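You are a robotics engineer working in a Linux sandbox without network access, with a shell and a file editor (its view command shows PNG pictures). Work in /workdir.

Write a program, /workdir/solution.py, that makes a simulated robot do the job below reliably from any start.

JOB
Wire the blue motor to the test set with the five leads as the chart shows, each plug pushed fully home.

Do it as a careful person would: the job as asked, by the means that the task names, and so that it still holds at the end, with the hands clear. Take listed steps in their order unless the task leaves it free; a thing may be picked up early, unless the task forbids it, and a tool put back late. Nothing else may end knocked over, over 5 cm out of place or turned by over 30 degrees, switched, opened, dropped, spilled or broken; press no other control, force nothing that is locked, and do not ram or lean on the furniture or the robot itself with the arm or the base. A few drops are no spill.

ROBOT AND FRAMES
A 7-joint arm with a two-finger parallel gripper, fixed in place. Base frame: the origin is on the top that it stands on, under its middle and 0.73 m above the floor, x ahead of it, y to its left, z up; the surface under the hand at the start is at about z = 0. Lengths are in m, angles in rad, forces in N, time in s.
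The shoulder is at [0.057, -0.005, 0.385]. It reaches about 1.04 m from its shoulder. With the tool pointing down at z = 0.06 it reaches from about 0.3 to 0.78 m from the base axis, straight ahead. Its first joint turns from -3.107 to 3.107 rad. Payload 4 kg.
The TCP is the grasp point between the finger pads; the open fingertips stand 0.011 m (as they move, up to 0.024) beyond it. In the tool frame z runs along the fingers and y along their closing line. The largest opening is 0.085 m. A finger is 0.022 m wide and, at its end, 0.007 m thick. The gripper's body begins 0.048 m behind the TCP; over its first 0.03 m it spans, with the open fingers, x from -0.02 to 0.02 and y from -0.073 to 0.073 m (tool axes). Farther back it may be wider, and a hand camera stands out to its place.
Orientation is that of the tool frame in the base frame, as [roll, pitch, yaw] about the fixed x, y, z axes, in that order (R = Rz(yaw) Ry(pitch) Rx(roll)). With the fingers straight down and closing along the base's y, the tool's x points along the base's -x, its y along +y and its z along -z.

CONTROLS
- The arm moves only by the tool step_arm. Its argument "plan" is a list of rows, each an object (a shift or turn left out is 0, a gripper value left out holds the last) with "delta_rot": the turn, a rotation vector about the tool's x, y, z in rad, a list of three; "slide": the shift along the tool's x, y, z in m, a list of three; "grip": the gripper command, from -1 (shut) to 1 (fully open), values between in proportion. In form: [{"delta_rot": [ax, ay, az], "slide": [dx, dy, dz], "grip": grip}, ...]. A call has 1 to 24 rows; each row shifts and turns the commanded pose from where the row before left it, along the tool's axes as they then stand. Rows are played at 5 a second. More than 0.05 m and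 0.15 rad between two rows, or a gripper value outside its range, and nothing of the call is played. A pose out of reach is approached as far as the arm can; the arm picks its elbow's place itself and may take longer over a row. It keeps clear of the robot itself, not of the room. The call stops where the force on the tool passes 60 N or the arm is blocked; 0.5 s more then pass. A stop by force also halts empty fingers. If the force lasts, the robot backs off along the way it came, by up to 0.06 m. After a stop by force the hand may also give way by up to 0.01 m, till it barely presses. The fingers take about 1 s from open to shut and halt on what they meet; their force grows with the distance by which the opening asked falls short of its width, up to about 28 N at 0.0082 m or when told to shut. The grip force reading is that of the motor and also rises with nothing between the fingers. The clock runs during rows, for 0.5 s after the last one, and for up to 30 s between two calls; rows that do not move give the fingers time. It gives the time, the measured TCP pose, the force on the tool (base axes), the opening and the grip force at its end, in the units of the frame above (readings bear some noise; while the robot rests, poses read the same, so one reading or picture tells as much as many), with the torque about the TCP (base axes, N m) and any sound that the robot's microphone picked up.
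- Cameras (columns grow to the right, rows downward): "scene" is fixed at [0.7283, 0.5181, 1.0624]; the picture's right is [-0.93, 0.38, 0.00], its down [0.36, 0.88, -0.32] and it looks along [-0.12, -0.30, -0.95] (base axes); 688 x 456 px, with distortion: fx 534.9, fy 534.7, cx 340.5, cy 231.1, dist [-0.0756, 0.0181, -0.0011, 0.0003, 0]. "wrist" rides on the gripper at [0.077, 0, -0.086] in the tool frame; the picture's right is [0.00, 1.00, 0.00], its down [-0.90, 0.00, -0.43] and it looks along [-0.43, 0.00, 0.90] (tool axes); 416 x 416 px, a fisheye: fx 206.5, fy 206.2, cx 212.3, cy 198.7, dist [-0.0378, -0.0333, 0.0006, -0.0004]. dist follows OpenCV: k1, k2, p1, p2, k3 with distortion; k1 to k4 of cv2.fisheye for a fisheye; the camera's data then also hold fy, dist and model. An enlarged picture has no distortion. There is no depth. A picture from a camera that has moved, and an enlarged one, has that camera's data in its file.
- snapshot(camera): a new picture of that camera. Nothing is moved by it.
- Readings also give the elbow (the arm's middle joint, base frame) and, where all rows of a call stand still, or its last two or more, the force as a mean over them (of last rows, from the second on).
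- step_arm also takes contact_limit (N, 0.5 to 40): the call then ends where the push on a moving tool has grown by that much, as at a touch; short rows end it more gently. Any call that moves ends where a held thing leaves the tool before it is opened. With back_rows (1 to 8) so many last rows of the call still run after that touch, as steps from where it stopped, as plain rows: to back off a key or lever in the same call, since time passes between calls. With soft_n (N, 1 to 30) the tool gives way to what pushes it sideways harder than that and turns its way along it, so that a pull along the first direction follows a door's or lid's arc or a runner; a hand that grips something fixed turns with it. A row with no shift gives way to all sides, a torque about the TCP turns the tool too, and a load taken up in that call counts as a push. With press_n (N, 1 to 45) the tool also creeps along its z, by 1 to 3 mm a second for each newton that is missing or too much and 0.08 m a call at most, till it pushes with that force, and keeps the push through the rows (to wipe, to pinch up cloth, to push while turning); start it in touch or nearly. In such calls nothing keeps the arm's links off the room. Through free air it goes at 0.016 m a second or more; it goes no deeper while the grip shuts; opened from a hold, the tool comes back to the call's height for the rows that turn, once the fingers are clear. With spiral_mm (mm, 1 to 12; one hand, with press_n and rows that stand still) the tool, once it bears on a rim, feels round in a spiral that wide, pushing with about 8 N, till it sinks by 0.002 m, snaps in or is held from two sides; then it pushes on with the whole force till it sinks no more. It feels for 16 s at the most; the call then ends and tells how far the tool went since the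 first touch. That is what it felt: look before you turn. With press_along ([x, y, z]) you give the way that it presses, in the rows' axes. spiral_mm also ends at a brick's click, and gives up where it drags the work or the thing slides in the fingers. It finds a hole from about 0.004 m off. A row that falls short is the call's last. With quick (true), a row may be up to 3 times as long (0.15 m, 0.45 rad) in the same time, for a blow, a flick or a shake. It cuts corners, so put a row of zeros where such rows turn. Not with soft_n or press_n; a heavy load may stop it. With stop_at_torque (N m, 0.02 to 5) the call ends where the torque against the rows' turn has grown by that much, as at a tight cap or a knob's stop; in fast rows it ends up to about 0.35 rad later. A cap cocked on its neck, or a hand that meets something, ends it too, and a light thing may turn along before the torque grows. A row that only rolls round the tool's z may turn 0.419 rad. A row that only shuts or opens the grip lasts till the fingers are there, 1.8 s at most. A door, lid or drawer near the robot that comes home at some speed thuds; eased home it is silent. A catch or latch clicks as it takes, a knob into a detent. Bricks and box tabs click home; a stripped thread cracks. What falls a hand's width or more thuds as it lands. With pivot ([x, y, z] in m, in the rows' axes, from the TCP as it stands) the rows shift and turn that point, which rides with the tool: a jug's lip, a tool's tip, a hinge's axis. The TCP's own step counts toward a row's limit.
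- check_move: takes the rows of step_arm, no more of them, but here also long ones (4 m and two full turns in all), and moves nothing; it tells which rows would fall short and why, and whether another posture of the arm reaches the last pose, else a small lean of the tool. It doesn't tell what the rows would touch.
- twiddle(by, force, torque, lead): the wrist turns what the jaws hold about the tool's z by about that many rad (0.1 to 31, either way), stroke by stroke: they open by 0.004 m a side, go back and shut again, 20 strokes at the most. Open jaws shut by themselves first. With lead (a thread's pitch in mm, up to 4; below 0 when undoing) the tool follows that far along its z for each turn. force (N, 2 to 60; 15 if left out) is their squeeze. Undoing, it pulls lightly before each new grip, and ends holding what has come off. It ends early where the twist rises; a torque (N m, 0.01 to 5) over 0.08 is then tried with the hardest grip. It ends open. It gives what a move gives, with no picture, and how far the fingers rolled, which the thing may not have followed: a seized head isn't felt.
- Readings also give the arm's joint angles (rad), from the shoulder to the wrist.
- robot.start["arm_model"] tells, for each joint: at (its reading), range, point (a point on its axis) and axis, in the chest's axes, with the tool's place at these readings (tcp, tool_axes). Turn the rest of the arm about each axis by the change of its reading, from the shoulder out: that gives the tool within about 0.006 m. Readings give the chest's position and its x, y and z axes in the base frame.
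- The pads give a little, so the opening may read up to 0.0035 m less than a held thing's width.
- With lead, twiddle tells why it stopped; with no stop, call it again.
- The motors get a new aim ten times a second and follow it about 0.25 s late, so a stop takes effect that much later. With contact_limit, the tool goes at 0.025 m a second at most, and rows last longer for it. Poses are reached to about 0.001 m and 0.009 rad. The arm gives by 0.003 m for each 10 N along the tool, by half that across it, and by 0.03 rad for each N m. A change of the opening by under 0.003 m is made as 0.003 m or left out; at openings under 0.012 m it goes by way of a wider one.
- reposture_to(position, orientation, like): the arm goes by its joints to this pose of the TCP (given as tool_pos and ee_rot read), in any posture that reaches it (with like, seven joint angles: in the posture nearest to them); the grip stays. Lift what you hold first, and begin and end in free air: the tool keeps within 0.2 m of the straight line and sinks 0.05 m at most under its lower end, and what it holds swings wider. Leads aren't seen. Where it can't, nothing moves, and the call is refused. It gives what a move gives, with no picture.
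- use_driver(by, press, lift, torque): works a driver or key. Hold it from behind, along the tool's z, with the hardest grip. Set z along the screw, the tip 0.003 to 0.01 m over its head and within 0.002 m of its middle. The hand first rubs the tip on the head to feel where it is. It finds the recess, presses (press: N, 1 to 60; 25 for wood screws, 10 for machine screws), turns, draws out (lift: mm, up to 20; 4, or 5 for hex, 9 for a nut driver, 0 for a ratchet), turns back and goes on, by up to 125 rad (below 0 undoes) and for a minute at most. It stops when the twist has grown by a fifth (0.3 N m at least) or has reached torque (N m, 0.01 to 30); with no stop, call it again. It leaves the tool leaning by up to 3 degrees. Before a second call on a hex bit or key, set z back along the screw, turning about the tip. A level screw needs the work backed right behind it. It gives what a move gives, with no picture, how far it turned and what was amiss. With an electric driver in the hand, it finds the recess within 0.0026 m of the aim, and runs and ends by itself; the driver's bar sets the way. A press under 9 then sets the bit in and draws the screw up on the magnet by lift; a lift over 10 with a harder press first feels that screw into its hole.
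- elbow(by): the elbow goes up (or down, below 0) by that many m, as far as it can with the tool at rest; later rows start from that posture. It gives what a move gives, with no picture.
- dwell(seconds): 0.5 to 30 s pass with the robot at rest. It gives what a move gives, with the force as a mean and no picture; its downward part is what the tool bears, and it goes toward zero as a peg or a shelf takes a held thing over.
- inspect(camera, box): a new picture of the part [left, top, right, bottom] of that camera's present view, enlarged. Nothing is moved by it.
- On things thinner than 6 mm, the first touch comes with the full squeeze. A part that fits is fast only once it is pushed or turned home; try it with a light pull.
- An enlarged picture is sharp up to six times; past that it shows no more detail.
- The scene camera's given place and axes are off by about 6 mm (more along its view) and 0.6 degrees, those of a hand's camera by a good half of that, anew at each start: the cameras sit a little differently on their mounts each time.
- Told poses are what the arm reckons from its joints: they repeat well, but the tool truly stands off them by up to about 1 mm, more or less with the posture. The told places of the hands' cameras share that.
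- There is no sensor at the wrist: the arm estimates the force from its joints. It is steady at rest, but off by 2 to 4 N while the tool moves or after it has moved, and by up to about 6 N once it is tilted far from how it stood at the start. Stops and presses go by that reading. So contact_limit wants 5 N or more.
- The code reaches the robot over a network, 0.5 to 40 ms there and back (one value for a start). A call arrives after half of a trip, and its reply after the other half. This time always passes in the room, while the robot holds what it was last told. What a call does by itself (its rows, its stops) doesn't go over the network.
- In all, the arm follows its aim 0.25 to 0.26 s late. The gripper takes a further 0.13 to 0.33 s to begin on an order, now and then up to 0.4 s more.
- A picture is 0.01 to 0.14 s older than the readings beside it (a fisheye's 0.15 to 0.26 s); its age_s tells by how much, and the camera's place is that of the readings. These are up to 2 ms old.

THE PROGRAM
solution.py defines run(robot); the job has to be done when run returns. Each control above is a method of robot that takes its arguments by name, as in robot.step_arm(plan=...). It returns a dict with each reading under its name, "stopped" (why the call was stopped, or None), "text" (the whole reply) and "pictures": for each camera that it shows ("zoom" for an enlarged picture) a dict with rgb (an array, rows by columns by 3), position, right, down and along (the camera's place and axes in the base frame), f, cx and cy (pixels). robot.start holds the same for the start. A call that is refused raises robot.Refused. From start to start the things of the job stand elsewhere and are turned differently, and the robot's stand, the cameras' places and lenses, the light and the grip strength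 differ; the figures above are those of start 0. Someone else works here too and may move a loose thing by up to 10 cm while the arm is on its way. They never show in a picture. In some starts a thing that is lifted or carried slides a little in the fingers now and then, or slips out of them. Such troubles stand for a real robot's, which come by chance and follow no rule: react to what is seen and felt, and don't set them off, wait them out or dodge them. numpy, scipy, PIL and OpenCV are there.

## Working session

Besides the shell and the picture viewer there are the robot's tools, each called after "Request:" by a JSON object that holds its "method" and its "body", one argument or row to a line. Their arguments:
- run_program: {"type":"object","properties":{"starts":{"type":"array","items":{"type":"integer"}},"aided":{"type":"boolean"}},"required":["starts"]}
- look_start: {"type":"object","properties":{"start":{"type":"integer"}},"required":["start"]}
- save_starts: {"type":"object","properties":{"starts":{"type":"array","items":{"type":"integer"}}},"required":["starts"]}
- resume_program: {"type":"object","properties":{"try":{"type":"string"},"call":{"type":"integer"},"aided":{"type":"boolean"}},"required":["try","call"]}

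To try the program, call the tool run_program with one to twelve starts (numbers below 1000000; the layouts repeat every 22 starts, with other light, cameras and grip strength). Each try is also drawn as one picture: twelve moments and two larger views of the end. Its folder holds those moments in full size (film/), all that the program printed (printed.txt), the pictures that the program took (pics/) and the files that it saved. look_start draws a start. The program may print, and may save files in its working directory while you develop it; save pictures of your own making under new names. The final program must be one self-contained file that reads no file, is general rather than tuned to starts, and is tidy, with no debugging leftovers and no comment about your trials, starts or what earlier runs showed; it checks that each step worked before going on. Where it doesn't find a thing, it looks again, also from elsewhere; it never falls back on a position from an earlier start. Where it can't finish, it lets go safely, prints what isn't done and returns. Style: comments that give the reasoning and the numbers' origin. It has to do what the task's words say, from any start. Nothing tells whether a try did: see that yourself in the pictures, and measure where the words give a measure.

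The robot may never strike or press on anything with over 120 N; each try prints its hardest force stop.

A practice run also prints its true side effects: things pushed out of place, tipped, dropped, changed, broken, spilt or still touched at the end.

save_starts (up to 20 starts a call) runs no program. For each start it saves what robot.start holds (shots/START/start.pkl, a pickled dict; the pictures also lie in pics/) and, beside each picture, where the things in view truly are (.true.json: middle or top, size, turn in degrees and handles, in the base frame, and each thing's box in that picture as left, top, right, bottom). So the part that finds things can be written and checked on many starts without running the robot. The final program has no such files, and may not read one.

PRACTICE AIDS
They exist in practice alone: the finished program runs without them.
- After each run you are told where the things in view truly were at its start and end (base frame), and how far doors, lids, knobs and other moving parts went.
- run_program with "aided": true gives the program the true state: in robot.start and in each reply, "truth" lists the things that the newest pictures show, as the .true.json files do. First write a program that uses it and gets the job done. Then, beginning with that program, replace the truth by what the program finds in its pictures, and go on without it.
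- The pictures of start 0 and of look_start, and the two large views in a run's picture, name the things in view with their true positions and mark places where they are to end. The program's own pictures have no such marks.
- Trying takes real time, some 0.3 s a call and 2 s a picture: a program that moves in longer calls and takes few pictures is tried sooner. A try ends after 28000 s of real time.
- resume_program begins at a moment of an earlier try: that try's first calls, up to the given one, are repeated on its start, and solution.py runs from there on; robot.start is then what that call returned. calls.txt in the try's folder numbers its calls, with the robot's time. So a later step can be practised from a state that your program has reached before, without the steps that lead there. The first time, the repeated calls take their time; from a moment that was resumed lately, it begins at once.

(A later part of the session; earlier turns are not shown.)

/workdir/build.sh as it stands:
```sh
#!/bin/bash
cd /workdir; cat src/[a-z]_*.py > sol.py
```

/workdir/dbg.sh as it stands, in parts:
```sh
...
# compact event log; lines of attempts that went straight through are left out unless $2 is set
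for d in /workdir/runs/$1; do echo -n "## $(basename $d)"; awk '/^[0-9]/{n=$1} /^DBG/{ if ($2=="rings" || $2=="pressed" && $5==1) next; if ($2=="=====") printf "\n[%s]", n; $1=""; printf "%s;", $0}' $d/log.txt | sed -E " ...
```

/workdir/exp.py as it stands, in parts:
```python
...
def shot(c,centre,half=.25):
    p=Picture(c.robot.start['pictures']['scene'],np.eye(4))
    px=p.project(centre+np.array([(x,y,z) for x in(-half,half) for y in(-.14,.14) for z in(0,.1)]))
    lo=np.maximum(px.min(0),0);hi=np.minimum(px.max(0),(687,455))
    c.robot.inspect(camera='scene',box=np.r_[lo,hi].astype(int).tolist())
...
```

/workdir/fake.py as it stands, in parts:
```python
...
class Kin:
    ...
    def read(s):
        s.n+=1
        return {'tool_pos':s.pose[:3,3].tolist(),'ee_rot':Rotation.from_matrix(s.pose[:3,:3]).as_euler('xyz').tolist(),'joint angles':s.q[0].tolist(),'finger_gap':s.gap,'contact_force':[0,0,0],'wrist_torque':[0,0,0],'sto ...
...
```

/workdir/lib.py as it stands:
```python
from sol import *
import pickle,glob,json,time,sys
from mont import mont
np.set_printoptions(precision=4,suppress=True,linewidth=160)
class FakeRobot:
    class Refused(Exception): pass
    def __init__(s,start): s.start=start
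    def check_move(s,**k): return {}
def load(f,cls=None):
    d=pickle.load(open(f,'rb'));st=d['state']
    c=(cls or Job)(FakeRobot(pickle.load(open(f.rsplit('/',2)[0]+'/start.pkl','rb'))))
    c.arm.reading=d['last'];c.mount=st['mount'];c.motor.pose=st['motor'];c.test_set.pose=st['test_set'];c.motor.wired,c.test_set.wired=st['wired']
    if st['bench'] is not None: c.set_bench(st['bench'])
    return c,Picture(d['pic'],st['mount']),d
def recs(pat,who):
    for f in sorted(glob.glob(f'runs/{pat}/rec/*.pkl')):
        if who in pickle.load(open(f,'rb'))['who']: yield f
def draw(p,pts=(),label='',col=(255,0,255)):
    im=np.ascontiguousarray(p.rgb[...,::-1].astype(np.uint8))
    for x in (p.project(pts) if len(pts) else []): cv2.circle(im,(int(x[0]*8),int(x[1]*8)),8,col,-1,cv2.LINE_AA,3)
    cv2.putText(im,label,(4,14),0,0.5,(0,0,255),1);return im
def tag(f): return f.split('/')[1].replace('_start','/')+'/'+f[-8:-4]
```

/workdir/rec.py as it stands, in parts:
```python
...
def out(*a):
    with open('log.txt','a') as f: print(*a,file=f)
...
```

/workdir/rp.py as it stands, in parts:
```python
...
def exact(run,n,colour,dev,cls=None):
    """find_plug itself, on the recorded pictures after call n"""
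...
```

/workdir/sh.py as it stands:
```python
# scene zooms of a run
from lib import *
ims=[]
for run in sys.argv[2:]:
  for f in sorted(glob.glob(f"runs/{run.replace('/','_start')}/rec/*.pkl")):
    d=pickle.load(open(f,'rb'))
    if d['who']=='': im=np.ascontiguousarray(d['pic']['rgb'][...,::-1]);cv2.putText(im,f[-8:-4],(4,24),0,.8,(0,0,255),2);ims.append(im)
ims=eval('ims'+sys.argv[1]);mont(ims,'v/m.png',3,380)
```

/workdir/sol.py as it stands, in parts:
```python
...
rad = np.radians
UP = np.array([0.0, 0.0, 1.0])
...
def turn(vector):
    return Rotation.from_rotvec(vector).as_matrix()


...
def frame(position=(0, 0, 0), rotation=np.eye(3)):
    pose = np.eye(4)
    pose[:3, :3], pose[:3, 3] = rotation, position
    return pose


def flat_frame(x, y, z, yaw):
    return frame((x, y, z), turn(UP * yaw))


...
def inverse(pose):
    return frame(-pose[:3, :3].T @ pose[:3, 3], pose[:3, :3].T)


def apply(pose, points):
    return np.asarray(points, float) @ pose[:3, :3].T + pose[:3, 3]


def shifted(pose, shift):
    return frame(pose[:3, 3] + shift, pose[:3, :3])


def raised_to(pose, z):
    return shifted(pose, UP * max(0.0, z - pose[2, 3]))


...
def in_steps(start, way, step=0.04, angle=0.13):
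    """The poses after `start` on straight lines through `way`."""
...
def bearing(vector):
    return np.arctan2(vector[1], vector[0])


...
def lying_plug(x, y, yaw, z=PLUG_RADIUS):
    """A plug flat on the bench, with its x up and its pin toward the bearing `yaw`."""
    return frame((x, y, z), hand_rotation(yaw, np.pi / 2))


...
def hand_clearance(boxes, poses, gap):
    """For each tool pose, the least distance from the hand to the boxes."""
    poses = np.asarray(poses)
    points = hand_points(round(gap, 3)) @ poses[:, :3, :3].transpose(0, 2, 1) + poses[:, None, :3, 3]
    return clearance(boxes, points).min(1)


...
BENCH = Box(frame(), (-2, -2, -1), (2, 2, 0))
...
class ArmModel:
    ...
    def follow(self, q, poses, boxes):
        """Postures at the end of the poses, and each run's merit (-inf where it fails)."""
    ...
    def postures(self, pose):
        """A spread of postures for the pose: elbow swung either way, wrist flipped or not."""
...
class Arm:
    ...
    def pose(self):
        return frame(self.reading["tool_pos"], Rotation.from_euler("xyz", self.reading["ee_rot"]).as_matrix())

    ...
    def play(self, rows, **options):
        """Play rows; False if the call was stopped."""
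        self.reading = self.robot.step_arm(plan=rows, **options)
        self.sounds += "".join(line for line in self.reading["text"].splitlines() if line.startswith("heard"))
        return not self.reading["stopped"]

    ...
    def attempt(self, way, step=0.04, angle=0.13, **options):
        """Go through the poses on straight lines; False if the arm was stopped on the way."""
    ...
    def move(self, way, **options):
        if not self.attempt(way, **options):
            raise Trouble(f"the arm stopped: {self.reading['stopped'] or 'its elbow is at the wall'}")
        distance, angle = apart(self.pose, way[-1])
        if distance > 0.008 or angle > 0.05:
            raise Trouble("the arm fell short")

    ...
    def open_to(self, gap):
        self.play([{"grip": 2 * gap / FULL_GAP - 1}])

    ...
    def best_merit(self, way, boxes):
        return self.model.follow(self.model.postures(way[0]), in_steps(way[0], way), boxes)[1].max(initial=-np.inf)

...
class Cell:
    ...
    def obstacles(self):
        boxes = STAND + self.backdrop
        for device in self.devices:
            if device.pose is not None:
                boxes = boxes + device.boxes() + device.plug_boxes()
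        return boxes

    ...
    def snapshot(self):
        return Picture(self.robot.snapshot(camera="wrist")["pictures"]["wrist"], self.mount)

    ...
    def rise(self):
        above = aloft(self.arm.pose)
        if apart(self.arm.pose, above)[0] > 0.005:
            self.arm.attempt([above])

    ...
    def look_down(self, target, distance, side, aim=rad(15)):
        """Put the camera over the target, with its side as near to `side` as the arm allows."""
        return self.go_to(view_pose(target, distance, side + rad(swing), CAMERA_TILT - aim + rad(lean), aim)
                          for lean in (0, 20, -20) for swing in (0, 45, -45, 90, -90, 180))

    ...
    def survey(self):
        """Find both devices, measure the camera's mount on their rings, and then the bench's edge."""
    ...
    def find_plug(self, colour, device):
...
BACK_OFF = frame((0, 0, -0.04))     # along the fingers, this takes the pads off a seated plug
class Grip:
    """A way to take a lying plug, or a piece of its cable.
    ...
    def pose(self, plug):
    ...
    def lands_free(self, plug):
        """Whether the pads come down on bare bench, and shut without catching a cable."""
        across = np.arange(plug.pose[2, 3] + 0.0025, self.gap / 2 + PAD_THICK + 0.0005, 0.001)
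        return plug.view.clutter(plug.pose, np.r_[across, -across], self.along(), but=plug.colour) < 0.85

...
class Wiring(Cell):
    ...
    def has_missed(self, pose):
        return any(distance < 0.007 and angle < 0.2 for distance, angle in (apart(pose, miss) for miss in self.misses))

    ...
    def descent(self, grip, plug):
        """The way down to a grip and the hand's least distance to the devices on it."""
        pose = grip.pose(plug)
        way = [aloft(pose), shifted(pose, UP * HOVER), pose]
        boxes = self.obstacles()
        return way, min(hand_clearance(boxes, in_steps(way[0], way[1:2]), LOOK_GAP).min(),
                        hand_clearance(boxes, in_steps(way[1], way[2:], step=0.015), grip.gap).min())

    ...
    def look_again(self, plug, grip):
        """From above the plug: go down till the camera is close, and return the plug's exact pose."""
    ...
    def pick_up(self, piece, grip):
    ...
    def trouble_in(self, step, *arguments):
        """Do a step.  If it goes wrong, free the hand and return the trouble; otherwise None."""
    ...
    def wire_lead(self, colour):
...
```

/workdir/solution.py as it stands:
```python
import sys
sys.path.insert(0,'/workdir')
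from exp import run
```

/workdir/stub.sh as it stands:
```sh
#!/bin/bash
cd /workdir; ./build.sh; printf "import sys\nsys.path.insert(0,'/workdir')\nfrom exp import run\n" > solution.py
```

```bash
cd /workdir; grep DBG runs/037_start57/log.txt | cut -c1-190 | sed -E 's/np.float64//g; s/ +/ /g; s/; the comm[^[]*//'; python sh.py '[-9:]' 037/57
```

```text
DBG L 0.26385636583657607
DBG [((0.76), 30, 20), ((0.68), 50, 20), ((0.74), 10, 20), ((-inf), 10, 0), ((-inf), 10, 10), ((-inf), 30, 0)]
DBG pull 12 True [ 26 146 250] r 0.276 [-1 -3 -8] 12.7 None [[ 0.1 0.8 -0.6 1.4 -2.6 -0.8 -0.4]]
DBG pull 16 True [ 36 155 280] r 0.309 [ -4 -4 -13] 12.7 None [[ 0.1 0.8 -0.6 1.3 -2.6 -0.9 -0.3]]
DBG pull 20 True [ 52 168 322] r 0.356 [ -4 -5 -16] 13.2 None [[ 0.2 0.8 -0.7 1.1 -2.6 -1.1 -0.3]]
DBG pull 24 False [ 62 176 354] r 0.391 [0 0 3] 0.0 heard: thud stopped in row 11: the held thing left the tool[[ 0.2 0.8 -0.7 1. -2.6 -1.1 -0
DBG ===== END 0 t 241.2 real 44
```

View /workdir/v/m.png

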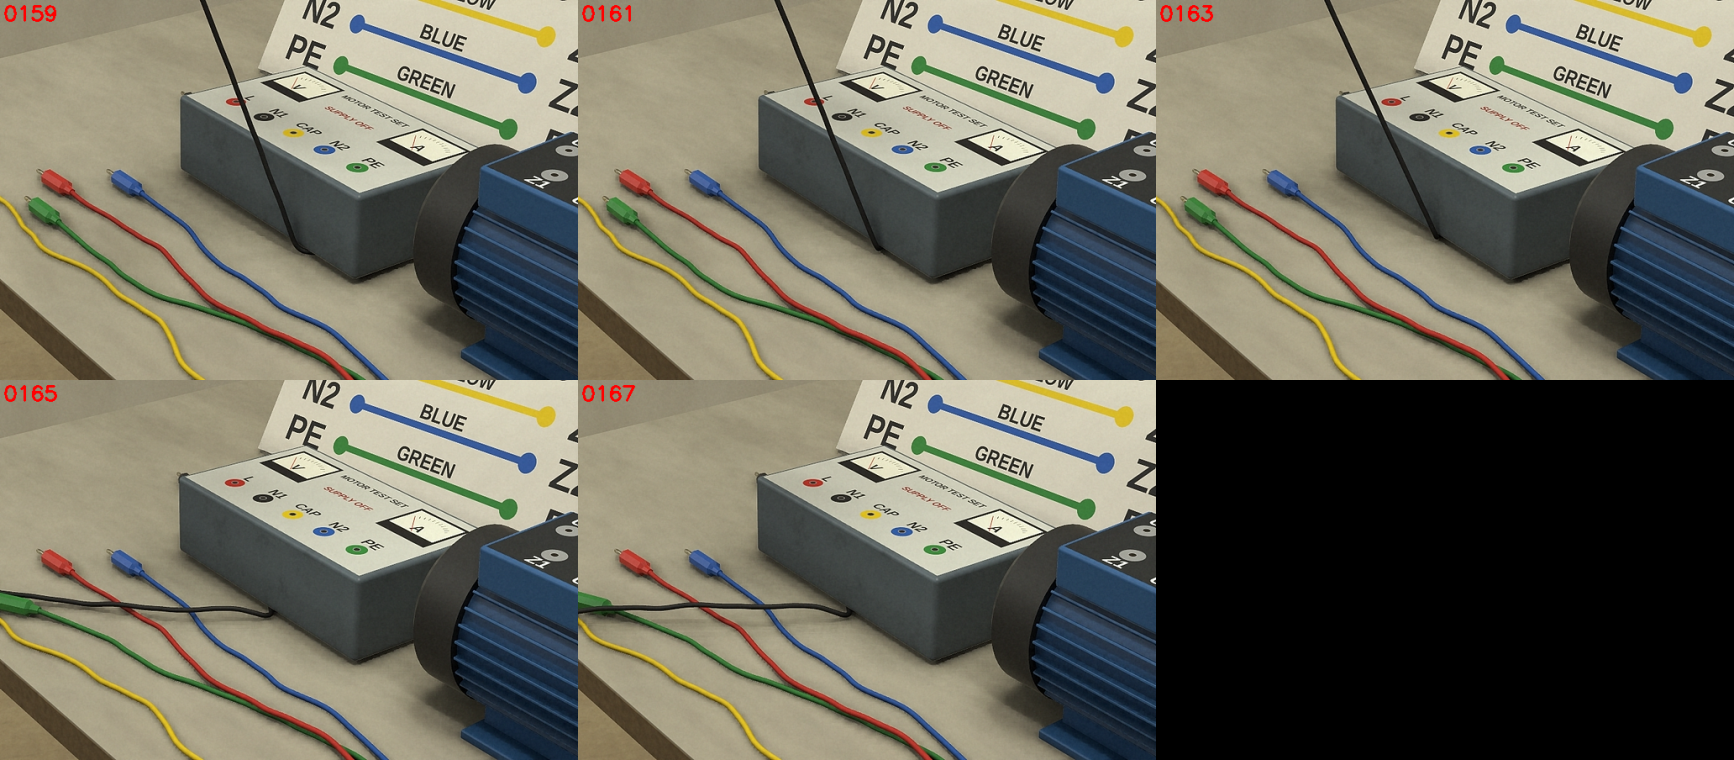

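```bash
cd /workdir; cp trap.py trap_peel.py; cat > trap.py <<'E'
from sol import *
from rec import out
from trap_peel import shot
# colour, steps (up mm, back mm) cumulative
PLANS={13:('red',[(3*i,0) for i in range(1,10)]),
       35:('red',[(2.5*min(i,10),4*i) for i in range(1,16)]),
       57:('blue',[(2.5*min(i,10),4*i) for i in range(1,16)]),
       79:('yellow',[(2.5*min(i,10),4*i) for i in range(1,16)])}
class Done(Exception): pass
def go(c,n):
    c.survey();arm=c.arm;S=c.test_set;colour,steps=PLANS[n]
    def leave_in(col,device,socket):
        T=flat_frame(*S.pose[:2,3],0,bearing(S.pose[:3,0]));start=arm.pose;arm.sounds='';out('DBG handle',rb_n(),arm.reading['gripper_force'],(T[:3,:3].T@start[:3,2]).round(2))
        shot(c,S)
        for k,(up,back) in enumerate(steps):
            ok=arm.attempt([shifted(start,T[:3,:3]@(0,-back/1000,up/1000))],step=.002)
            out('DBG s',up,back,(T[:3,:3].T@(arm.pose[:3,3]-start[:3,3])*1000).round().astype(int),(T[:3,:3].T@arm.force).round().astype(int),arm.sounds,(arm.reading['stopped'] or '')[18:50])
            if k%5==4: shot(c,S)
            if 'pop' in arm.sounds or arm.gap<.005 or not ok: break
        shot(c,S);arm.attempt([raised_to(arm.pose,start[2,3])],step=.002,contact_limit=25);arm.open_to(.022);arm.attempt([arm.pose@BACK_OFF]);c.rise()
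        c.look_down(S.pose[:3,3]+c.bench[:3,1]*.1,.35,bearing(c.bench[:3,1]));c.snapshot();shot(c,S)
        raise Done()
    rb_n=lambda:c.robot.n
    c.leave_in=leave_in
    try: c.wire_lead(colour)
    except Done: pass
E
```

```text
(no output)
```

Request:
{"method": "run_program", "body": {
  "starts": [13,35,57,79],
  "aided": true
}}

```text
start 13: the program ran to its end; ended at 163 s after 138 calls; force stops 0; side effects: none; picture: runs/038_start13/film.png
truly, at the start (base frame, m): red test lead middle [0.47, 0.303, 0.003]; red plug middle [0.779, 0.307, 0.006], turned -80.0 degrees; red plug middle [0.16, 0.306, 0.006], turned 84.0 degrees; black test lead middle [0.55, 0.184, 0.002]; black plug middle [0.852, 0.115, 0.006], turned -104.0 degrees; black plug middle [0.248, 0.25, 0.011], turned -62.0 degrees; yellow test lead middle [0.593, 0.362, 0.002]; yellow plug middle [0.902, 0.351, 0.006], turned 61.0 degrees; yellow plug middle [0.283, 0.372, 0.006], turned 49.0 degrees; blue test lead middle [0.428, 0.27, 0.003]; blue plug middle [0.733, 0.26, 0.006], turned 102.0 degrees; blue plug middle [0.127, 0.27, 0.006], turned 94.0 degrees; green test lead middle [0.435, 0.295, 0.002]; green plug middle [0.738, 0.341, 0.006], turned 64.0 degrees; green plug middle [0.137, 0.221, 0.006], turned 69.0 degrees; blue motor middle [0.326, 0.154, 0.069], turned -179.0 degrees
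truly, at the end (base frame, m): red test lead middle [0.522, 0.286, 0.016]; red plug middle [0.713, 0.185, 0.081], turned -18.0 degrees; red plug middle [0.226, 0.311, 0.006], turned 90.0 degrees; black test lead middle [0.55, 0.184, 0.002]; black plug middle [0.852, 0.115, 0.006], turned -99.0 degrees; black plug middle [0.248, 0.25, 0.011], turned -62.0 degrees; yellow test lead middle [0.593, 0.362, 0.002]; yellow plug middle [0.902, 0.351, 0.006], turned 61.0 degrees; yellow plug middle [0.283, 0.372, 0.006], turned 49.0 degrees; blue test lead middle [0.427, 0.27, 0.003]; blue plug middle [0.733, 0.26, 0.006], turned 108.0 degrees; blue plug middle [0.125, 0.27, 0.006], turned 90.0 degrees; green test lead middle [0.435, 0.295, 0.002]; green plug middle [0.738, 0.341, 0.006], turned 76.0 degrees; green plug middle [0.137, 0.221, 0.006], turned 74.0 degrees; motor test set middle [0.613, 0.139, 0.038], turned 179.0 degrees

start 35: the program ran to its end; ended at 232 s after 177 calls; force stops 0; side effects: none; picture: runs/038_start35/film.png
truly, at the start (base frame, m): red test lead middle [0.47, 0.303, 0.003]; red plug middle [0.779, 0.307, 0.006], turned -80.0 degrees; red plug middle [0.16, 0.306, 0.006], turned 84.0 degrees; black test lead middle [0.55, 0.184, 0.002]; black plug middle [0.852, 0.115, 0.006], turned -104.0 degrees; black plug middle [0.248, 0.25, 0.011], turned -62.0 degrees; yellow test lead middle [0.593, 0.362, 0.002]; yellow plug middle [0.902, 0.351, 0.006], turned 61.0 degrees; yellow plug middle [0.283, 0.372, 0.006], turned 49.0 degrees; blue test lead middle [0.428, 0.27, 0.003]; blue plug middle [0.733, 0.26, 0.006], turned 102.0 degrees; blue plug middle [0.127, 0.27, 0.006], turned 94.0 degrees; green test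 lead middle [0.435, 0.295, 0.002]; green plug middle [0.738, 0.341, 0.006], turned 64.0 degrees; green plug middle [0.137, 0.221, 0.006], turned 69.0 degrees; wiring chart middle [0.686, -0.104, 0.133], turned -175.0 degrees
truly, at the end (base frame, m): red test lead middle [0.517, 0.265, 0.016]; red plug middle [0.699, 0.152, 0.081], turned -17.0 degrees; red plug middle [0.227, 0.31, 0.006], turned 88.0 degrees; black test lead middle [0.553, 0.179, 0.002]; black plug middle [0.855, 0.115, 0.006], turned -98.0 degrees; black plug middle [0.251, 0.249, 0.011], turned -61.0 degrees; yellow test lead middle [0.593, 0.362, 0.002]; yellow plug middle [0.902, 0.351, 0.006], turned 59.0 degrees; yellow plug middle [0.283, 0.372, 0.006], turned 42.0 degrees; blue test lead middle [0.427, 0.269, 0.003]; blue plug middle [0.733, 0.26, 0.006], turned 104.0 degrees; blue plug middle [0.123, 0.27, 0.006], turned 77.0 degrees; green test lead middle [0.435, 0.295, 0.002]; green plug middle [0.738, 0.341, 0.006], turned 72.0 degrees; green plug middle [0.137, 0.221, 0.006], turned 72.0 degrees; motor test set middle [0.615, 0.134, 0.038], turned 177.0 degrees

start 57: the program ran to its end; ended at 178 s after 141 calls; force stops 0; side effects: none; picture: runs/038_start57/film.png
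truly, at the start (base frame, m): red test lead middle [0.47, 0.303, 0.003]; red plug middle [0.779, 0.307, 0.006], turned -80.0 degrees; red plug middle [0.16, 0.306, 0.006], turned 84.0 degrees; black test lead middle [0.55, 0.184, 0.002]; black plug middle [0.248, 0.25, 0.011], turned -62.0 degrees; yellow test lead middle [0.593, 0.362, 0.002]; yellow plug middle [0.902, 0.351, 0.006], turned 61.0 degrees; yellow plug middle [0.283, 0.372, 0.006], turned 49.0 degrees; blue test lead middle [0.428, 0.27, 0.003]; blue plug middle [0.733, 0.26, 0.006], turned 102.0 degrees; blue plug middle [0.127, 0.27, 0.006], turned 94.0 degrees; green test lead middle [0.435, 0.295, 0.002]; green plug middle [0.738, 0.341, 0.006], turned 64.0 degrees; green plug middle [0.137, 0.221, 0.006], turned 69.0 degrees; blue motor middle [0.326, 0.154, 0.069], turned -179.0 degrees; motor test set middle [0.613, 0.139, 0.038], turned 179.0 degrees
truly, at the end (base frame, m): red test lead middle [0.453, 0.346, 0.005]; red plug middle [0.672, 0.239, 0.007], turned 171.0 degrees; red plug middle [0.155, 0.328, 0.007], turned 99.0 degrees; black test lead middle [0.55, 0.184, 0.002]; black plug middle [0.852, 0.115, 0.006], turned -102.0 degrees; black plug middle [0.248, 0.25, 0.011], turned -63.0 degrees; yellow test lead middle [0.593, 0.362, 0.002]; yellow plug middle [0.902, 0.351, 0.006], turned 60.0 degrees; yellow plug middle [0.283, 0.372, 0.006], turned 25.0 degrees; blue test lead middle [0.386, 0.246, 0.047]; blue plug middle [0.572, 0.176, 0.085], turned 85.0 degrees; blue plug middle [0.103, 0.274, 0.006], turned -96.0 degrees; green test lead middle [0.435, 0.295, 0.002]; green plug middle [0.739, 0.341, 0.006], turned 87.0 degrees; green plug middle [0.137, 0.221, 0.006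], turned 76.0 degrees; motor test set middle [0.612, 0.139, 0.038], turned 180.0 degrees

start 79: the program ran to its end; ended at 173 s after 150 calls; force stops 0; side effects: none; picture: runs/038_start79/film.png
truly, at the start (base frame, m): red test lead middle [0.47, 0.303, 0.003]; red plug middle [0.779, 0.307, 0.006], turned -80.0 degrees; red plug middle [0.16, 0.306, 0.006], turned 84.0 degrees; black test lead middle [0.55, 0.184, 0.002]; black plug middle [0.852, 0.115, 0.006], turned -104.0 degrees; black plug middle [0.248, 0.25, 0.011], turned -62.0 degrees; yellow test lead middle [0.593, 0.362, 0.002]; yellow plug middle [0.902, 0.351, 0.006], turned 61.0 degrees; yellow plug middle [0.283, 0.372, 0.006], turned 49.0 degrees; blue test lead middle [0.428, 0.27, 0.003]; blue plug middle [0.733, 0.26, 0.006], turned 102.0 degrees; blue plug middle [0.127, 0.27, 0.006], turned 94.0 degrees; green test lead middle [0.435, 0.295, 0.002]; green plug middle [0.738, 0.341, 0.006], turned 64.0 degrees; green plug middle [0.137, 0.221, 0.006], turned 69.0 degrees; blue motor middle [0.326, 0.154, 0.069], turned -179.0 degrees
truly, at the end (base frame, m): red test lead middle [0.47, 0.303, 0.003]; red plug middle [0.779, 0.307, 0.006], turned -80.0 degrees; red plug middle [0.16, 0.306, 0.006], turned 84.0 degrees; black test lead middle [0.55, 0.184, 0.002]; black plug middle [0.852, 0.115, 0.006], turned -102.0 degrees; black plug middle [0.248, 0.25, 0.011], turned -61.0 degrees; yellow test lead middle [0.538, 0.307, 0.05]; yellow plug middle [0.612, 0.175, 0.088], turned 82.0 degrees; yellow plug middle [0.28, 0.378, 0.006], turned 76.0 degrees; blue test lead middle [0.428, 0.27, 0.003]; blue plug middle [0.733, 0.26, 0.006], turned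 102.0 degrees; blue plug middle [0.127, 0.27, 0.006], turned 94.0 degrees; green test lead middle [0.435, 0.295, 0.002]; green plug middle [0.738, 0.341, 0.006], turned 64.0 degrees; green plug middle [0.137, 0.221, 0.006], turned 69.0 degrees; motor test set middle [0.612, 0.139, 0.038], turned 179.0 degrees
```

```bash
cd /workdir; for r in runs/038_*; do echo "# $r"; grep -E "DBG (s |handle|TROUBLE|=====)" $r/log.txt | sed -E 's/DBG (s )?//; s/ +/ /g; s/\[ /[/g' | tr '\n' ';' | cut -c1-900; echo; done
```

```text
# runs/038_start13
===== red test set;handle 120 31.1 [0.01 0.69 -0.73];3 0 [0 0 0] [4 2 0] ;6 0 [-1 0 1] [6 3 -8] ;9 0 [-1 -1 14] [2 1 -1] heard: pop ;===== END 0 t 163.1 real 116;

# runs/038_start35
===== red test set;TROUBLE the plug has slid in the fingers;===== red test set;handle 158 38.1 [0. 0.68 -0.74];2.5 4 [0 0 0] [2 4 -1] ;5.0 8 [-1 -2 1] [7 12 -10] ;7.5 12 [2 -11 3] [13 17 -20] ;10.0 16 [-2 -26 20] [0 -1 -3] heard: pop ;===== END 0 t 231.5 real 183;

# runs/038_start57
===== blue test set;handle 122 28.8 [0. 0.68 -0.74];2.5 4 [0 -1 0] [5 7 -1] ;5.0 8 [-1 -3 1] [8 15 -9] ;7.5 12 [-1 -11 6] [7 17 -13] ;10.0 16 [1 -26 16] [1 -2 1] the held thing left the tool; th;===== END 0 t 177.7 real 134;

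# runs/038_start79
===== yellow test set;handle 120 45.0 [0.01 0.68 -0.74];2.5 4 [0 0 0] [0 4 0] ;5.0 8 [0 -3 0] [4 11 -12] ;7.5 12 [-1 -6 2] [7 20 -22] ;10.0 16 [-1 -15 9] [8 23 -22] ;12.5 20 [-1 -19 13] [5 22 -22] ;15.0 24 [-1 -23 16] [4 23 -20] ;17.5 28 [-1 -27 19] [2 25 -18] ;20.0 32 [-1 -31 22] [-1 25 -15] ;22.5 36 [0 -35 25] [-2 25 -13] ;25.0 40 [0 -39 27] [-2 25 -10] ;25.0 44 [0 -41 27] [-4 26 -7] ;25.0 48 [0 -46 29] [-4 30 -1] ;25.0 52 [6 -79 23] [-1 -2 -2] the held thing left the tool; th;===== END 0 t 172.9 real 130;
```

```bash
cd /workdir; cat > trap.py <<'E'
from sol import *
from rec import out
from trap_peel import shot
def plans(c,plug):
    S=c.test_set;T=flat_frame(*S.pose[:2,3],0,bearing(S.pose[:3,0]));P=apply(T,(-.12,.07,0));R0=np.linalg.norm(plug.middle-P)
    def d(az,el): return T[:3,:3]@np.array([np.cos(rad(az))*np.cos(rad(el)),np.sin(rad(az))*np.cos(rad(el)),np.sin(rad(el))])
    az0=np.degrees(plug.yaw-bearing(T[:3,0]))%360
    for grip in [Grip(b,.018,rad(t),rad(r),True,fl) for fl in(0,.0045) for t in(48,35) for b in(.015,.021,.009) for r in(0,12,-12)]:
        down,room=c.descent(grip,plug.pose)
        if room<.002 or not(grip.floor or grip.lands_free(plug)) or c.has_missed(down[-1]) or c.arm.best_merit(down,c.obstacles()+[BENCH])<=0: continue
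        held=inverse(down[-1])@plug.pose
        def at(pt,az,el):
            p=lying_plug(0,0,bearing(d(az,0)))@frame(rotation=turn([0,rad(el),0]));p[:3,3]=pt+p[:3,2]*.015
            return p@inverse(held)
        for yaw,pitch,(azh,elh) in itertools.product((30,0,60,90),(0,25),((45,70),(75,70),(15,70),(105,80))):
            low=[shifted(down[-1],UP*.02)]+[at(P+d(a,0)*(R0-.03)+UP*.03,az0-yaw*k/3,pitch*k/3) for k,a in enumerate(np.linspace(150,80,4))]
            peel=[at(P+d(a,0)*(R0+r)+UP*z,az0-yaw,pitch) for a,r,z in((80,-.02,.012),(80,.025,.012),(55,-.01,.025),(50,.05,.015),(35,.02,.03),(35,.09,.04))]
            Q=P+d(0,0)*.06
            up=[at(Q+d(45,35)*(R0-.03),(az0-yaw+azh)/2,45),at(Q+d(45,70)*R0,azh,elh),at(Q+d(45,70)*.56,azh,elh)]
            yield grip,down,low,peel,up,held,(T,P,Q,d),(yaw,pitch,azh)
def choose(c,plug,test):
    for least in(.3,.05):
        for p in plans(c,plug):
            way=sum(p[1:5],[])
            if hand_clearance(c.obstacles(),in_steps(way[3],way[3:]),.013).min()>.002 and test(way,c.obstacles()+[BENCH],least): return p
def haul(c):
    arm=c.arm;S=c.test_set;plug=c.find_plug('black',c.motor)
    p=choose(c,plug,arm.travel)
    if not p: out('DBG none');return
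    grip,down,low,peel,up,held,(T,P,Q,d),info=p
    out('DBG grip',np.round(list(vars(grip).values()),3),info)
    c.pick_up(c.look_again(plug,grip),grip);out('DBG force',arm.reading['gripper_force']);c.trail+=low
    def log(*a):
        g=apply(arm.pose@held,(0,0,-.015));out('DBG s',c.robot.n,*a,(apply(inverse(T),g)*1000).round().astype(int),round(np.linalg.norm(g-Q),3),(T[:3,:3].T@arm.force).round().astype(int),round(arm.gap*1000,1),arm.sounds,(arm.reading['stopped'] or '')[18:44]);return np.linalg.norm(g-Q)
    arm.move(low,step=.02,angle=.1)
    for k,p in enumerate(peel):
        arm.attempt([p],step=.005,contact_limit=11)
        if k%2: log('peel')
    shot(c,S)
    arm.attempt(up[:2],step=.01,angle=.06);log('up')
    for F in(16,20,24,27,29,30,31,31,32,32,32,32):
        arm.play([{}]*24,press_n=F,press_along=(arm.pose[:3,:3].T@d(45,70)).tolist())
        r=log(F)
        if F>20: shot(c,S)
        if arm.gap<.005 or r>.55: break
    if arm.gap>.005: arm.attempt(up[1::-1]+peel[-2:-1],step=.015)
    arm.open_to(.03);c.trail=[];c.rise();c.look_down(S.pose[:3,3]+c.bench[:3,1]*.1,.35,bearing(c.bench[:3,1]));c.snapshot();shot(c,S)
def go(c,n):
    c.survey()
    for _ in range(4):
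        if not c.trouble_in(haul,c): break
E
cat > t4.py <<'E'
from fake import *
import trap,time
for run in('035_start13','035_start35','035_start57','035_start79'):
    c,plug=exact(run,78,'black',0);t=time.time()
    p=trap.choose(c,plug,lambda w,b,l:c.arm.best_merit(w,b)>l)
    print(run,p and (np.round(list(vars(p[0]).values()),3),p[-1],c.arm.best_merit(sum(p[1:5],[]),c.obstacles()+[BENCH])),round(time.time()-t))
zs=[]
for d in sorted(glob.glob('runs/0[23]*_start*')):
    fs=sorted(glob.glob(d+'/rec/*.pkl'))
    if len(fs)>16:
        st=pickle.load(open(fs[15],'rb'))['state']
        if st and st['bench'] is not None: zs.append((int(d.split('start')[-1])%22==13,st['test_set'][2,3]-.07,st['motor'][2,3]-.138))
zs=np.array(zs)
for k in(0,1): z=zs[zs[:,0]==k]*1000;print(k,len(z),np.percentile(z[:,1],[0,5,50,95,100]).round(1),np.percentile(z[:,1]-z[:,2],[0,5,50,95,100]).round(1))
E
python t4.py
```

```text
035_start13 (array([0.009, 0.018, 0.611, 0.   , 1.   , 0.004]), (0, 0, 45), np.float64(0.4411644564901707)) 23
035_start35 None 59
035_start57 None 79
035_start79 None 89
0 63 [-0.5 -0.3  0.1  0.9  1.2] [-1.4 -0.9  0.2  0.9  1.3]
1 9 [2.6 2.7 3.2 3.4 3.5] [3.  3.1 3.4 3.8 3.9]
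```

```bash
cd /workdir; cat > t4.py <<'E'
from fake import *
import trap,time,collections
for run in('035_start57','035_start79'):
    c,plug=exact(run,78,'black',0);B=c.obstacles()+[BENCH];seen=collections.defaultdict(list)
    for grip,down,low,peel,up,held,_,info in trap.plans(c,plug):
        if info[2]!=45: continue
        ways=list(itertools.accumulate([down+low,peel[:2],peel[2:4],peel[4:],up[:2],up[2:]]));n=0
        for w in ways:
            if c.arm.best_merit(w,B)<=0: break
            n+=1
        seen[tuple(np.round([grip.back,np.degrees(grip.tilt),np.degrees(grip.roll),grip.floor],3).tolist())].append(n)
    print(run);[print(k,v) for k,v in seen.items()]
E
python t4.py
```

```text
035_start57
(0.015, 48.0, 0.0, 0.0) [2, 2, 5, 5, 0, 1, 0, 0]
(0.015, 48.0, 12.0, 0.0) [1, 2, 4, 3, 0, 0, 0, 0]
(0.015, 35.0, 12.0, 0.0) [1, 1, 3, 2, 0, 1, 0, 1]
(0.015, 48.0, 0.0, 0.004) [2, 2, 5, 5, 0, 1, 0, 0]
(0.015, 48.0, 12.0, 0.004) [1, 1, 4, 3, 0, 0, 0, 0]
(0.021, 48.0, 12.0, 0.004) [1, 2, 4, 3, 0, 1, 0, 0]
(0.009, 48.0, 0.0, 0.004) [2, 2, 5, 5, 0, 1, 0, 0]
(0.009, 48.0, 12.0, 0.004) [1, 1, 4, 3, 0, 0, 0, 0]
(0.015, 35.0, 12.0, 0.004) [1, 1, 3, 2, 0, 1, 0, 1]
(0.009, 35.0, 0.0, 0.004) [2, 2, 6, 3, 0, 2, 0, 2]
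(0.009, 35.0, 12.0, 0.004) [1, 1, 3, 2, 0, 1, 0, 1]
035_start79
(0.015, 48.0, 0.0, 0.0) [2, 2, 5, 5, 0, 1, 0, 0]
(0.015, 48.0, 12.0, 0.0) [1, 1, 4, 3, 0, 0, 0, 0]
(0.015, 35.0, 12.0, 0.0) [1, 1, 3, 2, 0, 1, 0, 1]
(0.015, 48.0, 0.0, 0.004) [2, 2, 5, 5, 0, 1, 0, 0]
(0.015, 48.0, 12.0, 0.004) [1, 1, 4, 3, 0, 0, 0, 0]
(0.021, 48.0, 12.0, 0.004) [1, 1, 4, 3, 0, 0, 0, 0]
(0.009, 48.0, 0.0, 0.004) [2, 2, 5, 5, 0, 1, 0, 0]
(0.009, 48.0, 12.0, 0.004) [1, 1, 4, 3, 0, 0, 0, 0]
(0.015, 35.0, 12.0, 0.004) [1, 1, 3, 2, 0, 1, 0, 1]
(0.009, 35.0, 0.0, 0.004) [2, 2, 6, 3, 0, 2, 0, 2]
(0.009, 35.0, 12.0, 0.004) [1, 1, 3, 2, 0, 1, 0, 1]
```

```bash
cd /workdir; python - <<'E'
s=open('trap.py').read()
s=s.replace("itertools.product((30,0,60,90),(0,25),((45,70),(75,70),(15,70),(105,80)))","itertools.product((30,20,40),(0,25),((45,75),(75,80),(15,80),(45,90)))")
s=s.replace("at(Q+d(45,70)*.56,azh,elh)]","at(Q+d(45,70)*.42,azh,elh),at(Q+d(140,76)*.63,azh,elh+10)]")
a=s.index("    for F in(16");b=s.index("    if arm.gap>.005: arm.att")
s=s[:a]+"""    r=0
    for F in(16,20,24,27,29,30,30,30,31,31,31,32,32,32):
        goal=up[2 if r<.38 else 3];way=goal[:3,3]-arm.pose[:3,3]
        arm.play([{}]*24,press_n=F,press_along=(arm.pose[:3,:3].T@way/np.linalg.norm(way)).tolist())
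        r=log(F)
        if F>20: shot(c,S)
        if arm.gap<.005 or r>.6: break
"""+s[b:]
open('trap.py','w').write(s)
E
cat > t4.py <<'E'
from fake import *
import trap,time
for run in('035_start13','035_start35','035_start57','035_start79'):
    c,plug=exact(run,78,'black',0);t=time.time()
    p=trap.choose(c,plug,lambda w,b,l:c.arm.best_merit(w,b)>l)
    print(run,p and (np.round(list(vars(p[0]).values()),3),p[-1],c.arm.best_merit(sum(p[1:5],[]),c.obstacles()+[BENCH])),round(time.time()-t))
E
python t4.py
```

```text
035_start13 None 47
035_start35 None 49
035_start57 None 81
035_start79 None 86
```

```bash
cd /workdir; cat > t4.py <<'E'
from fake import *
import trap
c,plug=exact('035_start57',78,'black',0);B=c.obstacles()+[BENCH];arm=c.arm
grip,down,low,peel,up,held,(T,P,Q,d),info=next(trap.plans(c,plug));print(vars(grip),info)
def at(pt,az,el):
    p=lying_plug(0,0,bearing(d(az,0)))@frame(rotation=turn([0,rad(el),0]));p[:3,3]=pt+p[:3,2]*.015
    return p@inverse(held)
way=down+low+peel;q,m=arm.model.follow(arm.model.postures(way[0]),in_steps(way[0],way),B);q=q[m>0];print(len(q),m.max())
for az,el in((45,70),(90,75),(140,76),(170,70)):
  for azh,elh in((15,75),(45,75),(75,75),(45,100),(0,110),(100,90),(170,70)):
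    ws=[at(Q+d(45,35)*.21,(145+azh)/2,45)]+[at(Q+d(az,el)*r,azh,elh) for r in(.24,.35,.45,.55,.63)];qq=q;prev=way[-1];res=[]
    for w in ws:
        qq,m=arm.model.follow(qq,in_steps(prev,[w]),B);prev=w;qq=qq[m>0]
        if not len(qq): break
        res.append(round(float(m.max()),1))
    mis=np.degrees(np.arccos(d(az,el)@d(azh,elh)));print(az,el,'|',azh,elh,'mis',int(mis),res)
E
python t4.py
```

```text
{'back': 0.015, 'gap': 0.018, 'tilt': np.float64(0.8377580409572782), 'roll': np.float64(0.0), 'flip': True, 'floor': 0} (30, 0, 45)
0 -inf
45 70 | 15 75 mis 10 []
45 70 | 45 75 mis 4 []
45 70 | 75 75 mis 10 []
45 70 | 45 100 mis 30 []
45 70 | 0 110 mis 36 []
45 70 | 100 90 mis 20 []
45 70 | 170 70 mis 35 []
90 75 | 15 75 mis 18 []
90 75 | 45 75 mis 11 []
90 75 | 75 75 mis 3 []
90 75 | 45 100 mis 23 []
90 75 | 0 110 mis 24 []
90 75 | 100 90 mis 14 []
90 75 | 170 70 mis 22 []
140 76 | 15 75 mis 25 []
140 76 | 45 75 mis 21 []
140 76 | 75 75 mis 15 []
140 76 | 45 100 mis 16 []
140 76 | 0 110 mis 12 []
140 76 | 100 90 mis 14 []
140 76 | 170 70 mis 10 []
170 70 | 15 75 mis 34 []
170 70 | 45 75 mis 31 []
170 70 | 75 75 mis 25 []
170 70 | 45 100 mis 16 []
170 70 | 0 110 mis 3 []
170 70 | 100 90 mis 20 []
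170 70 | 170 70 mis 0 []
```

```bash
cd /workdir; sed -i 's/itertools.product((30,20,40)/itertools.product((0,-15,10)/' trap.py; sed -i 's/(145+azh)/(175+azh)/' t4.py; python t4.py | awk 'NR<3 || /mis ([0-9]|1[0-9]|2[0-5]) /'
```

```text
{'back': 0.015, 'gap': 0.018, 'tilt': np.float64(0.8377580409572782), 'roll': np.float64(0.0), 'flip': True, 'floor': 0} (0, 0, 45)
12 0.49896617293038426
45 70 | 15 75 mis 10 [0.7, 1.0, 1.0, 1.0, 0.8]
45 70 | 45 75 mis 4 [0.8, 1.0, 0.9, 1.0, 0.7]
45 70 | 75 75 mis 10 [0.8, 0.8, 0.8, 1.0]
45 70 | 100 90 mis 20 [0.8, 0.3, 0.4, 0.3]
90 75 | 15 75 mis 18 [0.7, 0.9, 1.0, 1.0, 1.0, 0.8]
90 75 | 45 75 mis 11 [0.8, 1.0, 0.9, 1.0, 1.0, 0.9]
90 75 | 75 75 mis 3 [0.8, 0.8, 0.7, 1.0, 1.0, 0.4]
90 75 | 45 100 mis 23 [0.8, 0.7, 0.8, 0.8, 0.7, 1.0]
90 75 | 0 110 mis 24 [0.6, 0.4, 1.0, 0.9, 0.9, 1.0]
90 75 | 100 90 mis 14 [0.8, 0.2]
90 75 | 170 70 mis 22 [0.8, 0.9]
140 76 | 15 75 mis 25 [0.7, 0.9, 0.9, 1.0, 1.0, 1.0]
140 76 | 45 75 mis 21 [0.8, 0.9, 0.9, 1.0, 0.9, 0.9]
140 76 | 75 75 mis 15 [0.8, 0.7, 0.4, 0.5, 0.7, 0.7]
140 76 | 45 100 mis 16 [0.8, 0.3, 0.3, 0.7, 0.7, 0.6]
140 76 | 0 110 mis 12 [0.6, 0.4, 0.5, 0.9, 1.0, 1.0]
140 76 | 100 90 mis 14 [0.8]
140 76 | 170 70 mis 10 [0.8, 1.0, 0.7]
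170 70 | 75 75 mis 25 [0.8, 0.7, 0.2]
170 70 | 45 100 mis 16 [0.8]
170 70 | 0 110 mis 3 [0.6, 0.2]
170 70 | 100 90 mis 20 [0.8]
170 70 | 170 70 mis 0 [0.8, 1.0, 1.0, 0.6]
```

```bash
cd /workdir; sed -i 's/at(Q+d(140,76)\*.63,azh,elh+10)/at(Q+d(75,76)*.63,azh,elh)/' trap.py; ./stub.sh
```

```text
(no output)
```

Request:
{"method": "run_program", "body": {
  "starts": [13,57,79],
  "aided": true
}}

```text
start 13: the program ran to its end; ended at 205 s after 136 calls; force stops 0; side effects: none; picture: runs/039_start13/film.png
truly, at the start (base frame, m): red test lead middle [0.47, 0.303, 0.003]; red plug middle [0.779, 0.307, 0.006], turned -80.0 degrees; red plug middle [0.16, 0.306, 0.006], turned 84.0 degrees; black test lead middle [0.55, 0.184, 0.002]; black plug middle [0.852, 0.115, 0.006], turned -104.0 degrees; black plug middle [0.248, 0.25, 0.011], turned -62.0 degrees; yellow test lead middle [0.593, 0.362, 0.002]; yellow plug middle [0.902, 0.351, 0.006], turned 61.0 degrees; yellow plug middle [0.283, 0.372, 0.006], turned 49.0 degrees; blue test lead middle [0.428, 0.27, 0.003]; blue plug middle [0.733, 0.26, 0.006], turned 102.0 degrees; blue plug middle [0.127, 0.27, 0.006], turned 94.0 degrees; green test lead middle [0.435, 0.295, 0.002]; green plug middle [0.738, 0.341, 0.006], turned 64.0 degrees; green plug middle [0.137, 0.221, 0.006], turned 69.0 degrees; blue motor middle [0.326, 0.154, 0.069], turned -179.0 degrees
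truly, at the end (base frame, m): red test lead middle [0.47, 0.304, 0.003]; red plug middle [0.78, 0.307, 0.006], turned -87.0 degrees; red plug middle [0.161, 0.307, 0.006], turned 83.0 degrees; black test lead middle [0.727, 0.201, 0.004]; black plug middle [0.846, 0.094, 0.006], turned 72.0 degrees; black plug middle [0.861, 0.13, 0.01], turned -149.0 degrees; yellow test lead middle [0.593, 0.361, 0.002]; yellow plug middle [0.902, 0.351, 0.006], turned 61.0 degrees; yellow plug middle [0.283, 0.372, 0.006], turned 13.0 degrees; blue test lead middle [0.43, 0.274, 0.003]; blue plug middle [0.737, 0.26, 0.006], turned 86.0 degrees; blue plug middle [0.125, 0.27, 0.006], turned 94.0 degrees; green test lead middle [0.436, 0.292, 0.002]; green plug middle [0.742, 0.318, 0.006], turned 54.0 degrees; green plug middle [0.137, 0.221, 0.006], turned 87.0 degrees; motor test set middle [0.612, 0.139, 0.037], turned 179.0 degrees

start 57: the program ran to its end; ended at 205 s after 135 calls; force stops 0; side effects: none; picture: runs/039_start57/film.png
truly, at the start (base frame, m): red test lead middle [0.47, 0.303, 0.003]; red plug middle [0.779, 0.307, 0.006], turned -80.0 degrees; red plug middle [0.16, 0.306, 0.006], turned 84.0 degrees; black test lead middle [0.55, 0.184, 0.002]; black plug middle [0.248, 0.25, 0.011], turned -62.0 degrees; yellow test lead middle [0.593, 0.362, 0.002]; yellow plug middle [0.902, 0.351, 0.006], turned 61.0 degrees; yellow plug middle [0.283, 0.372, 0.006], turned 49.0 degrees; blue test lead middle [0.428, 0.27, 0.003]; blue plug middle [0.733, 0.26, 0.006], turned 102.0 degrees; blue plug middle [0.127, 0.27, 0.006], turned 94.0 degrees; green test lead middle [0.435, 0.295, 0.002]; green plug middle [0.738, 0.341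, 0.006], turned 64.0 degrees; green plug middle [0.137, 0.221, 0.006], turned 69.0 degrees; blue motor middle [0.326, 0.154, 0.069], turned -179.0 degrees; motor test set middle [0.613, 0.139, 0.038], turned 179.0 degrees
truly, at the end (base frame, m): red test lead middle [0.47, 0.304, 0.003]; red plug middle [0.779, 0.307, 0.006], turned -73.0 degrees; red plug middle [0.16, 0.306, 0.006], turned 83.0 degrees; black test lead middle [0.672, 0.237, 0.012]; black plug middle [0.851, 0.112, 0.006], turned -97.0 degrees; black plug middle [0.521, 0.289, 0.007], turned -68.0 degrees; yellow test lead middle [0.593, 0.362, 0.002]; yellow plug middle [0.902, 0.351, 0.006], turned 61.0 degrees; yellow plug middle [0.283, 0.372, 0.006], turned 49.0 degrees; blue test lead middle [0.432, 0.276, 0.003]; blue plug middle [0.741, 0.257, 0.006], turned 50.0 degrees; blue plug middle [0.125, 0.27, 0.006], turned 75.0 degrees; green test lead middle [0.435, 0.296, 0.002]; green plug middle [0.738, 0.341, 0.006], turned 70.0 degrees; green plug middle [0.137, 0.221, 0.006], turned 84.0 degrees; motor test set middle [0.612, 0.14, 0.037], turned 179.0 degrees

start 79: the program ran to its end; ended at 212 s after 138 calls; force stops 0; side effects: none; picture: runs/039_start79/film.png
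truly, at the start (base frame, m): red test lead middle [0.47, 0.303, 0.003]; red plug middle [0.779, 0.307, 0.006], turned -80.0 degrees; red plug middle [0.16, 0.306, 0.006], turned 84.0 degrees; black test lead middle [0.55, 0.184, 0.002]; black plug middle [0.852, 0.115, 0.006], turned -104.0 degrees; black plug middle [0.248, 0.25, 0.011], turned -62.0 degrees; yellow test lead middle [0.593, 0.362, 0.002]; yellow plug middle [0.902, 0.351, 0.006], turned 61.0 degrees; yellow plug middle [0.283, 0.372, 0.006], turned 49.0 degrees; blue test lead middle [0.428, 0.27, 0.003]; blue plug middle [0.733, 0.26, 0.006], turned 102.0 degrees; blue plug middle [0.127, 0.27, 0.006], turned 94.0 degrees; green test lead middle [0.435, 0.295, 0.002]; green plug middle [0.738, 0.341, 0.006], turned 64.0 degrees; green plug middle [0.137, 0.221, 0.006], turned 69.0 degrees; blue motor middle [0.326, 0.154, 0.069], turned -179.0 degrees
truly, at the end (base frame, m): red test lead middle [0.47, 0.304, 0.003]; red plug middle [0.779, 0.307, 0.006], turned -87.0 degrees; red plug middle [0.16, 0.306, 0.006], turned 90.0 degrees; black test lead middle [0.665, 0.194, 0.031]; black plug middle [0.852, 0.113, 0.006], turned -98.0 degrees; black plug middle [0.53, 0.253, 0.014], turned 15.0 degrees; yellow test lead middle [0.593, 0.361, 0.002]; yellow plug middle [0.902, 0.351, 0.006], turned 46.0 degrees; yellow plug middle [0.284, 0.372, 0.006], turned 54.0 degrees; blue test lead middle [0.43, 0.268, 0.004]; blue plug middle [0.738, 0.24, 0.007], turned 85.0 degrees; blue plug middle [0.125, 0.265, 0.006], turned -78.0 degrees; green test lead middle [0.435, 0.291, 0.002]; green plug middle [0.741, 0.317, 0.006], turned 35.0 degrees; green plug middle [0.136, 0.221, 0.006], turned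 89.0 degrees; motor test set middle [0.612, 0.139, 0.037], turned 179.0 degrees
```

```bash
cd /workdir; cat > ev.sh <<'E'
for r in runs/$1; do echo "# $r"; grep -E "DBG " $r/log.txt | grep -v "DBG rings" | sed -E 's/DBG (s )?//; s/ +/ /g; s/\[ /[/g; s/np.float64//g' | tr '\n' ';' | cut -c1-${2:-1300}; echo; done
E
chmod +x ev.sh; ./ev.sh '039_*'
```

```text
# runs/039_start13
grip [0.015 0.018 0.838 0. 1. 0.004] (0, 0, 45);force 30.8;108 peel [-73 335 13] 0.266 [0 0 0] 13.1 ;110 peel [69 295 15] 0.26 [0 1 -1] 12.8 ;112 peel [152 259 37] 0.286 [-4 -3 -1] 12.8 ;116 up [1 129 230] 0.245 [1 2 0] 12.8 ;117 16 [18 149 302] 0.322 [0 -2 -9] 12.8 ;118 20 [28 157 340] 0.362 [-2 -2 -17] 12.8 ;119 24 [31 158 348] 0.37 [-1 -5 -24] 12.8 ;121 27 [31 159 351] 0.374 [-2 -4 -26] 12.8 ;123 29 [33 161 358] 0.381 [-2 -6 -28] 13.1 ;125 30 [36 173 387] 0.412 [1 3 -2] 0.0 heard: thud the held thing left the to;===== END 0 t 205.2 real 219;

# runs/039_start57
grip [0.015 0.018 0.838 0. 1. 0. ] (0, 0, 45);force 29.4;109 peel [-73 333 12] 0.264 [0 -5 0] 12.7 ;111 peel [67 292 15] 0.256 [-3 -5 -1] 12.7 ;113 peel [151 259 37] 0.285 [-4 -5 -1] 12.7 ;117 up [0 127 226] 0.241 [2 -2 -10] 12.7 ;118 16 [18 148 302] 0.322 [-1 -2 -12] 12.7 ;119 20 [27 158 341] 0.362 [-3 -6 -16] 12.7 ;120 24 [32 159 354] 0.377 [-2 -6 -24] 12.7 ;122 27 [34 163 363] 0.386 [-4 -6 -25] 12.7 ;124 29 [35 176 401] 0.425 [0 0 2] 0.0 heard: thud the held thing left the t;===== END 0 t 204.8 real 210;

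# runs/039_start79
grip [0.015 0.018 0.838 0. 1. 0.004] (0, 0, 45);force 44.4;108 peel [-72 333 13] 0.264 [2 -5 -1] 12.8 ;110 peel [69 295 14] 0.26 [-1 -1 -1] 12.8 ;112 peel [152 259 37] 0.287 [-2 -3 -2] 12.8 ;116 up [-1 130 230] 0.245 [-3 -1 -1] 12.8 ;117 16 [17 147 298] 0.317 [-3 -4 -13] 12.8 ;118 20 [25 154 331] 0.352 [-3 -4 -17] 12.8 ;119 24 [29 157 345] 0.367 [-3 -6 -22] 12.8 ;121 27 [31 158 348] 0.371 [-3 -6 -25] 12.8 ;123 29 [32 160 356] 0.379 [-4 -6 -28] 12.8 ;125 30 [35 160 361] 0.384 [-4 -10 -28] 12.8 ;127 30 [38 172 387] 0.412 [0 0 -2] 0.0 heard: thud the held thing left the to;===== END 0 t 212.0 real 230;
```

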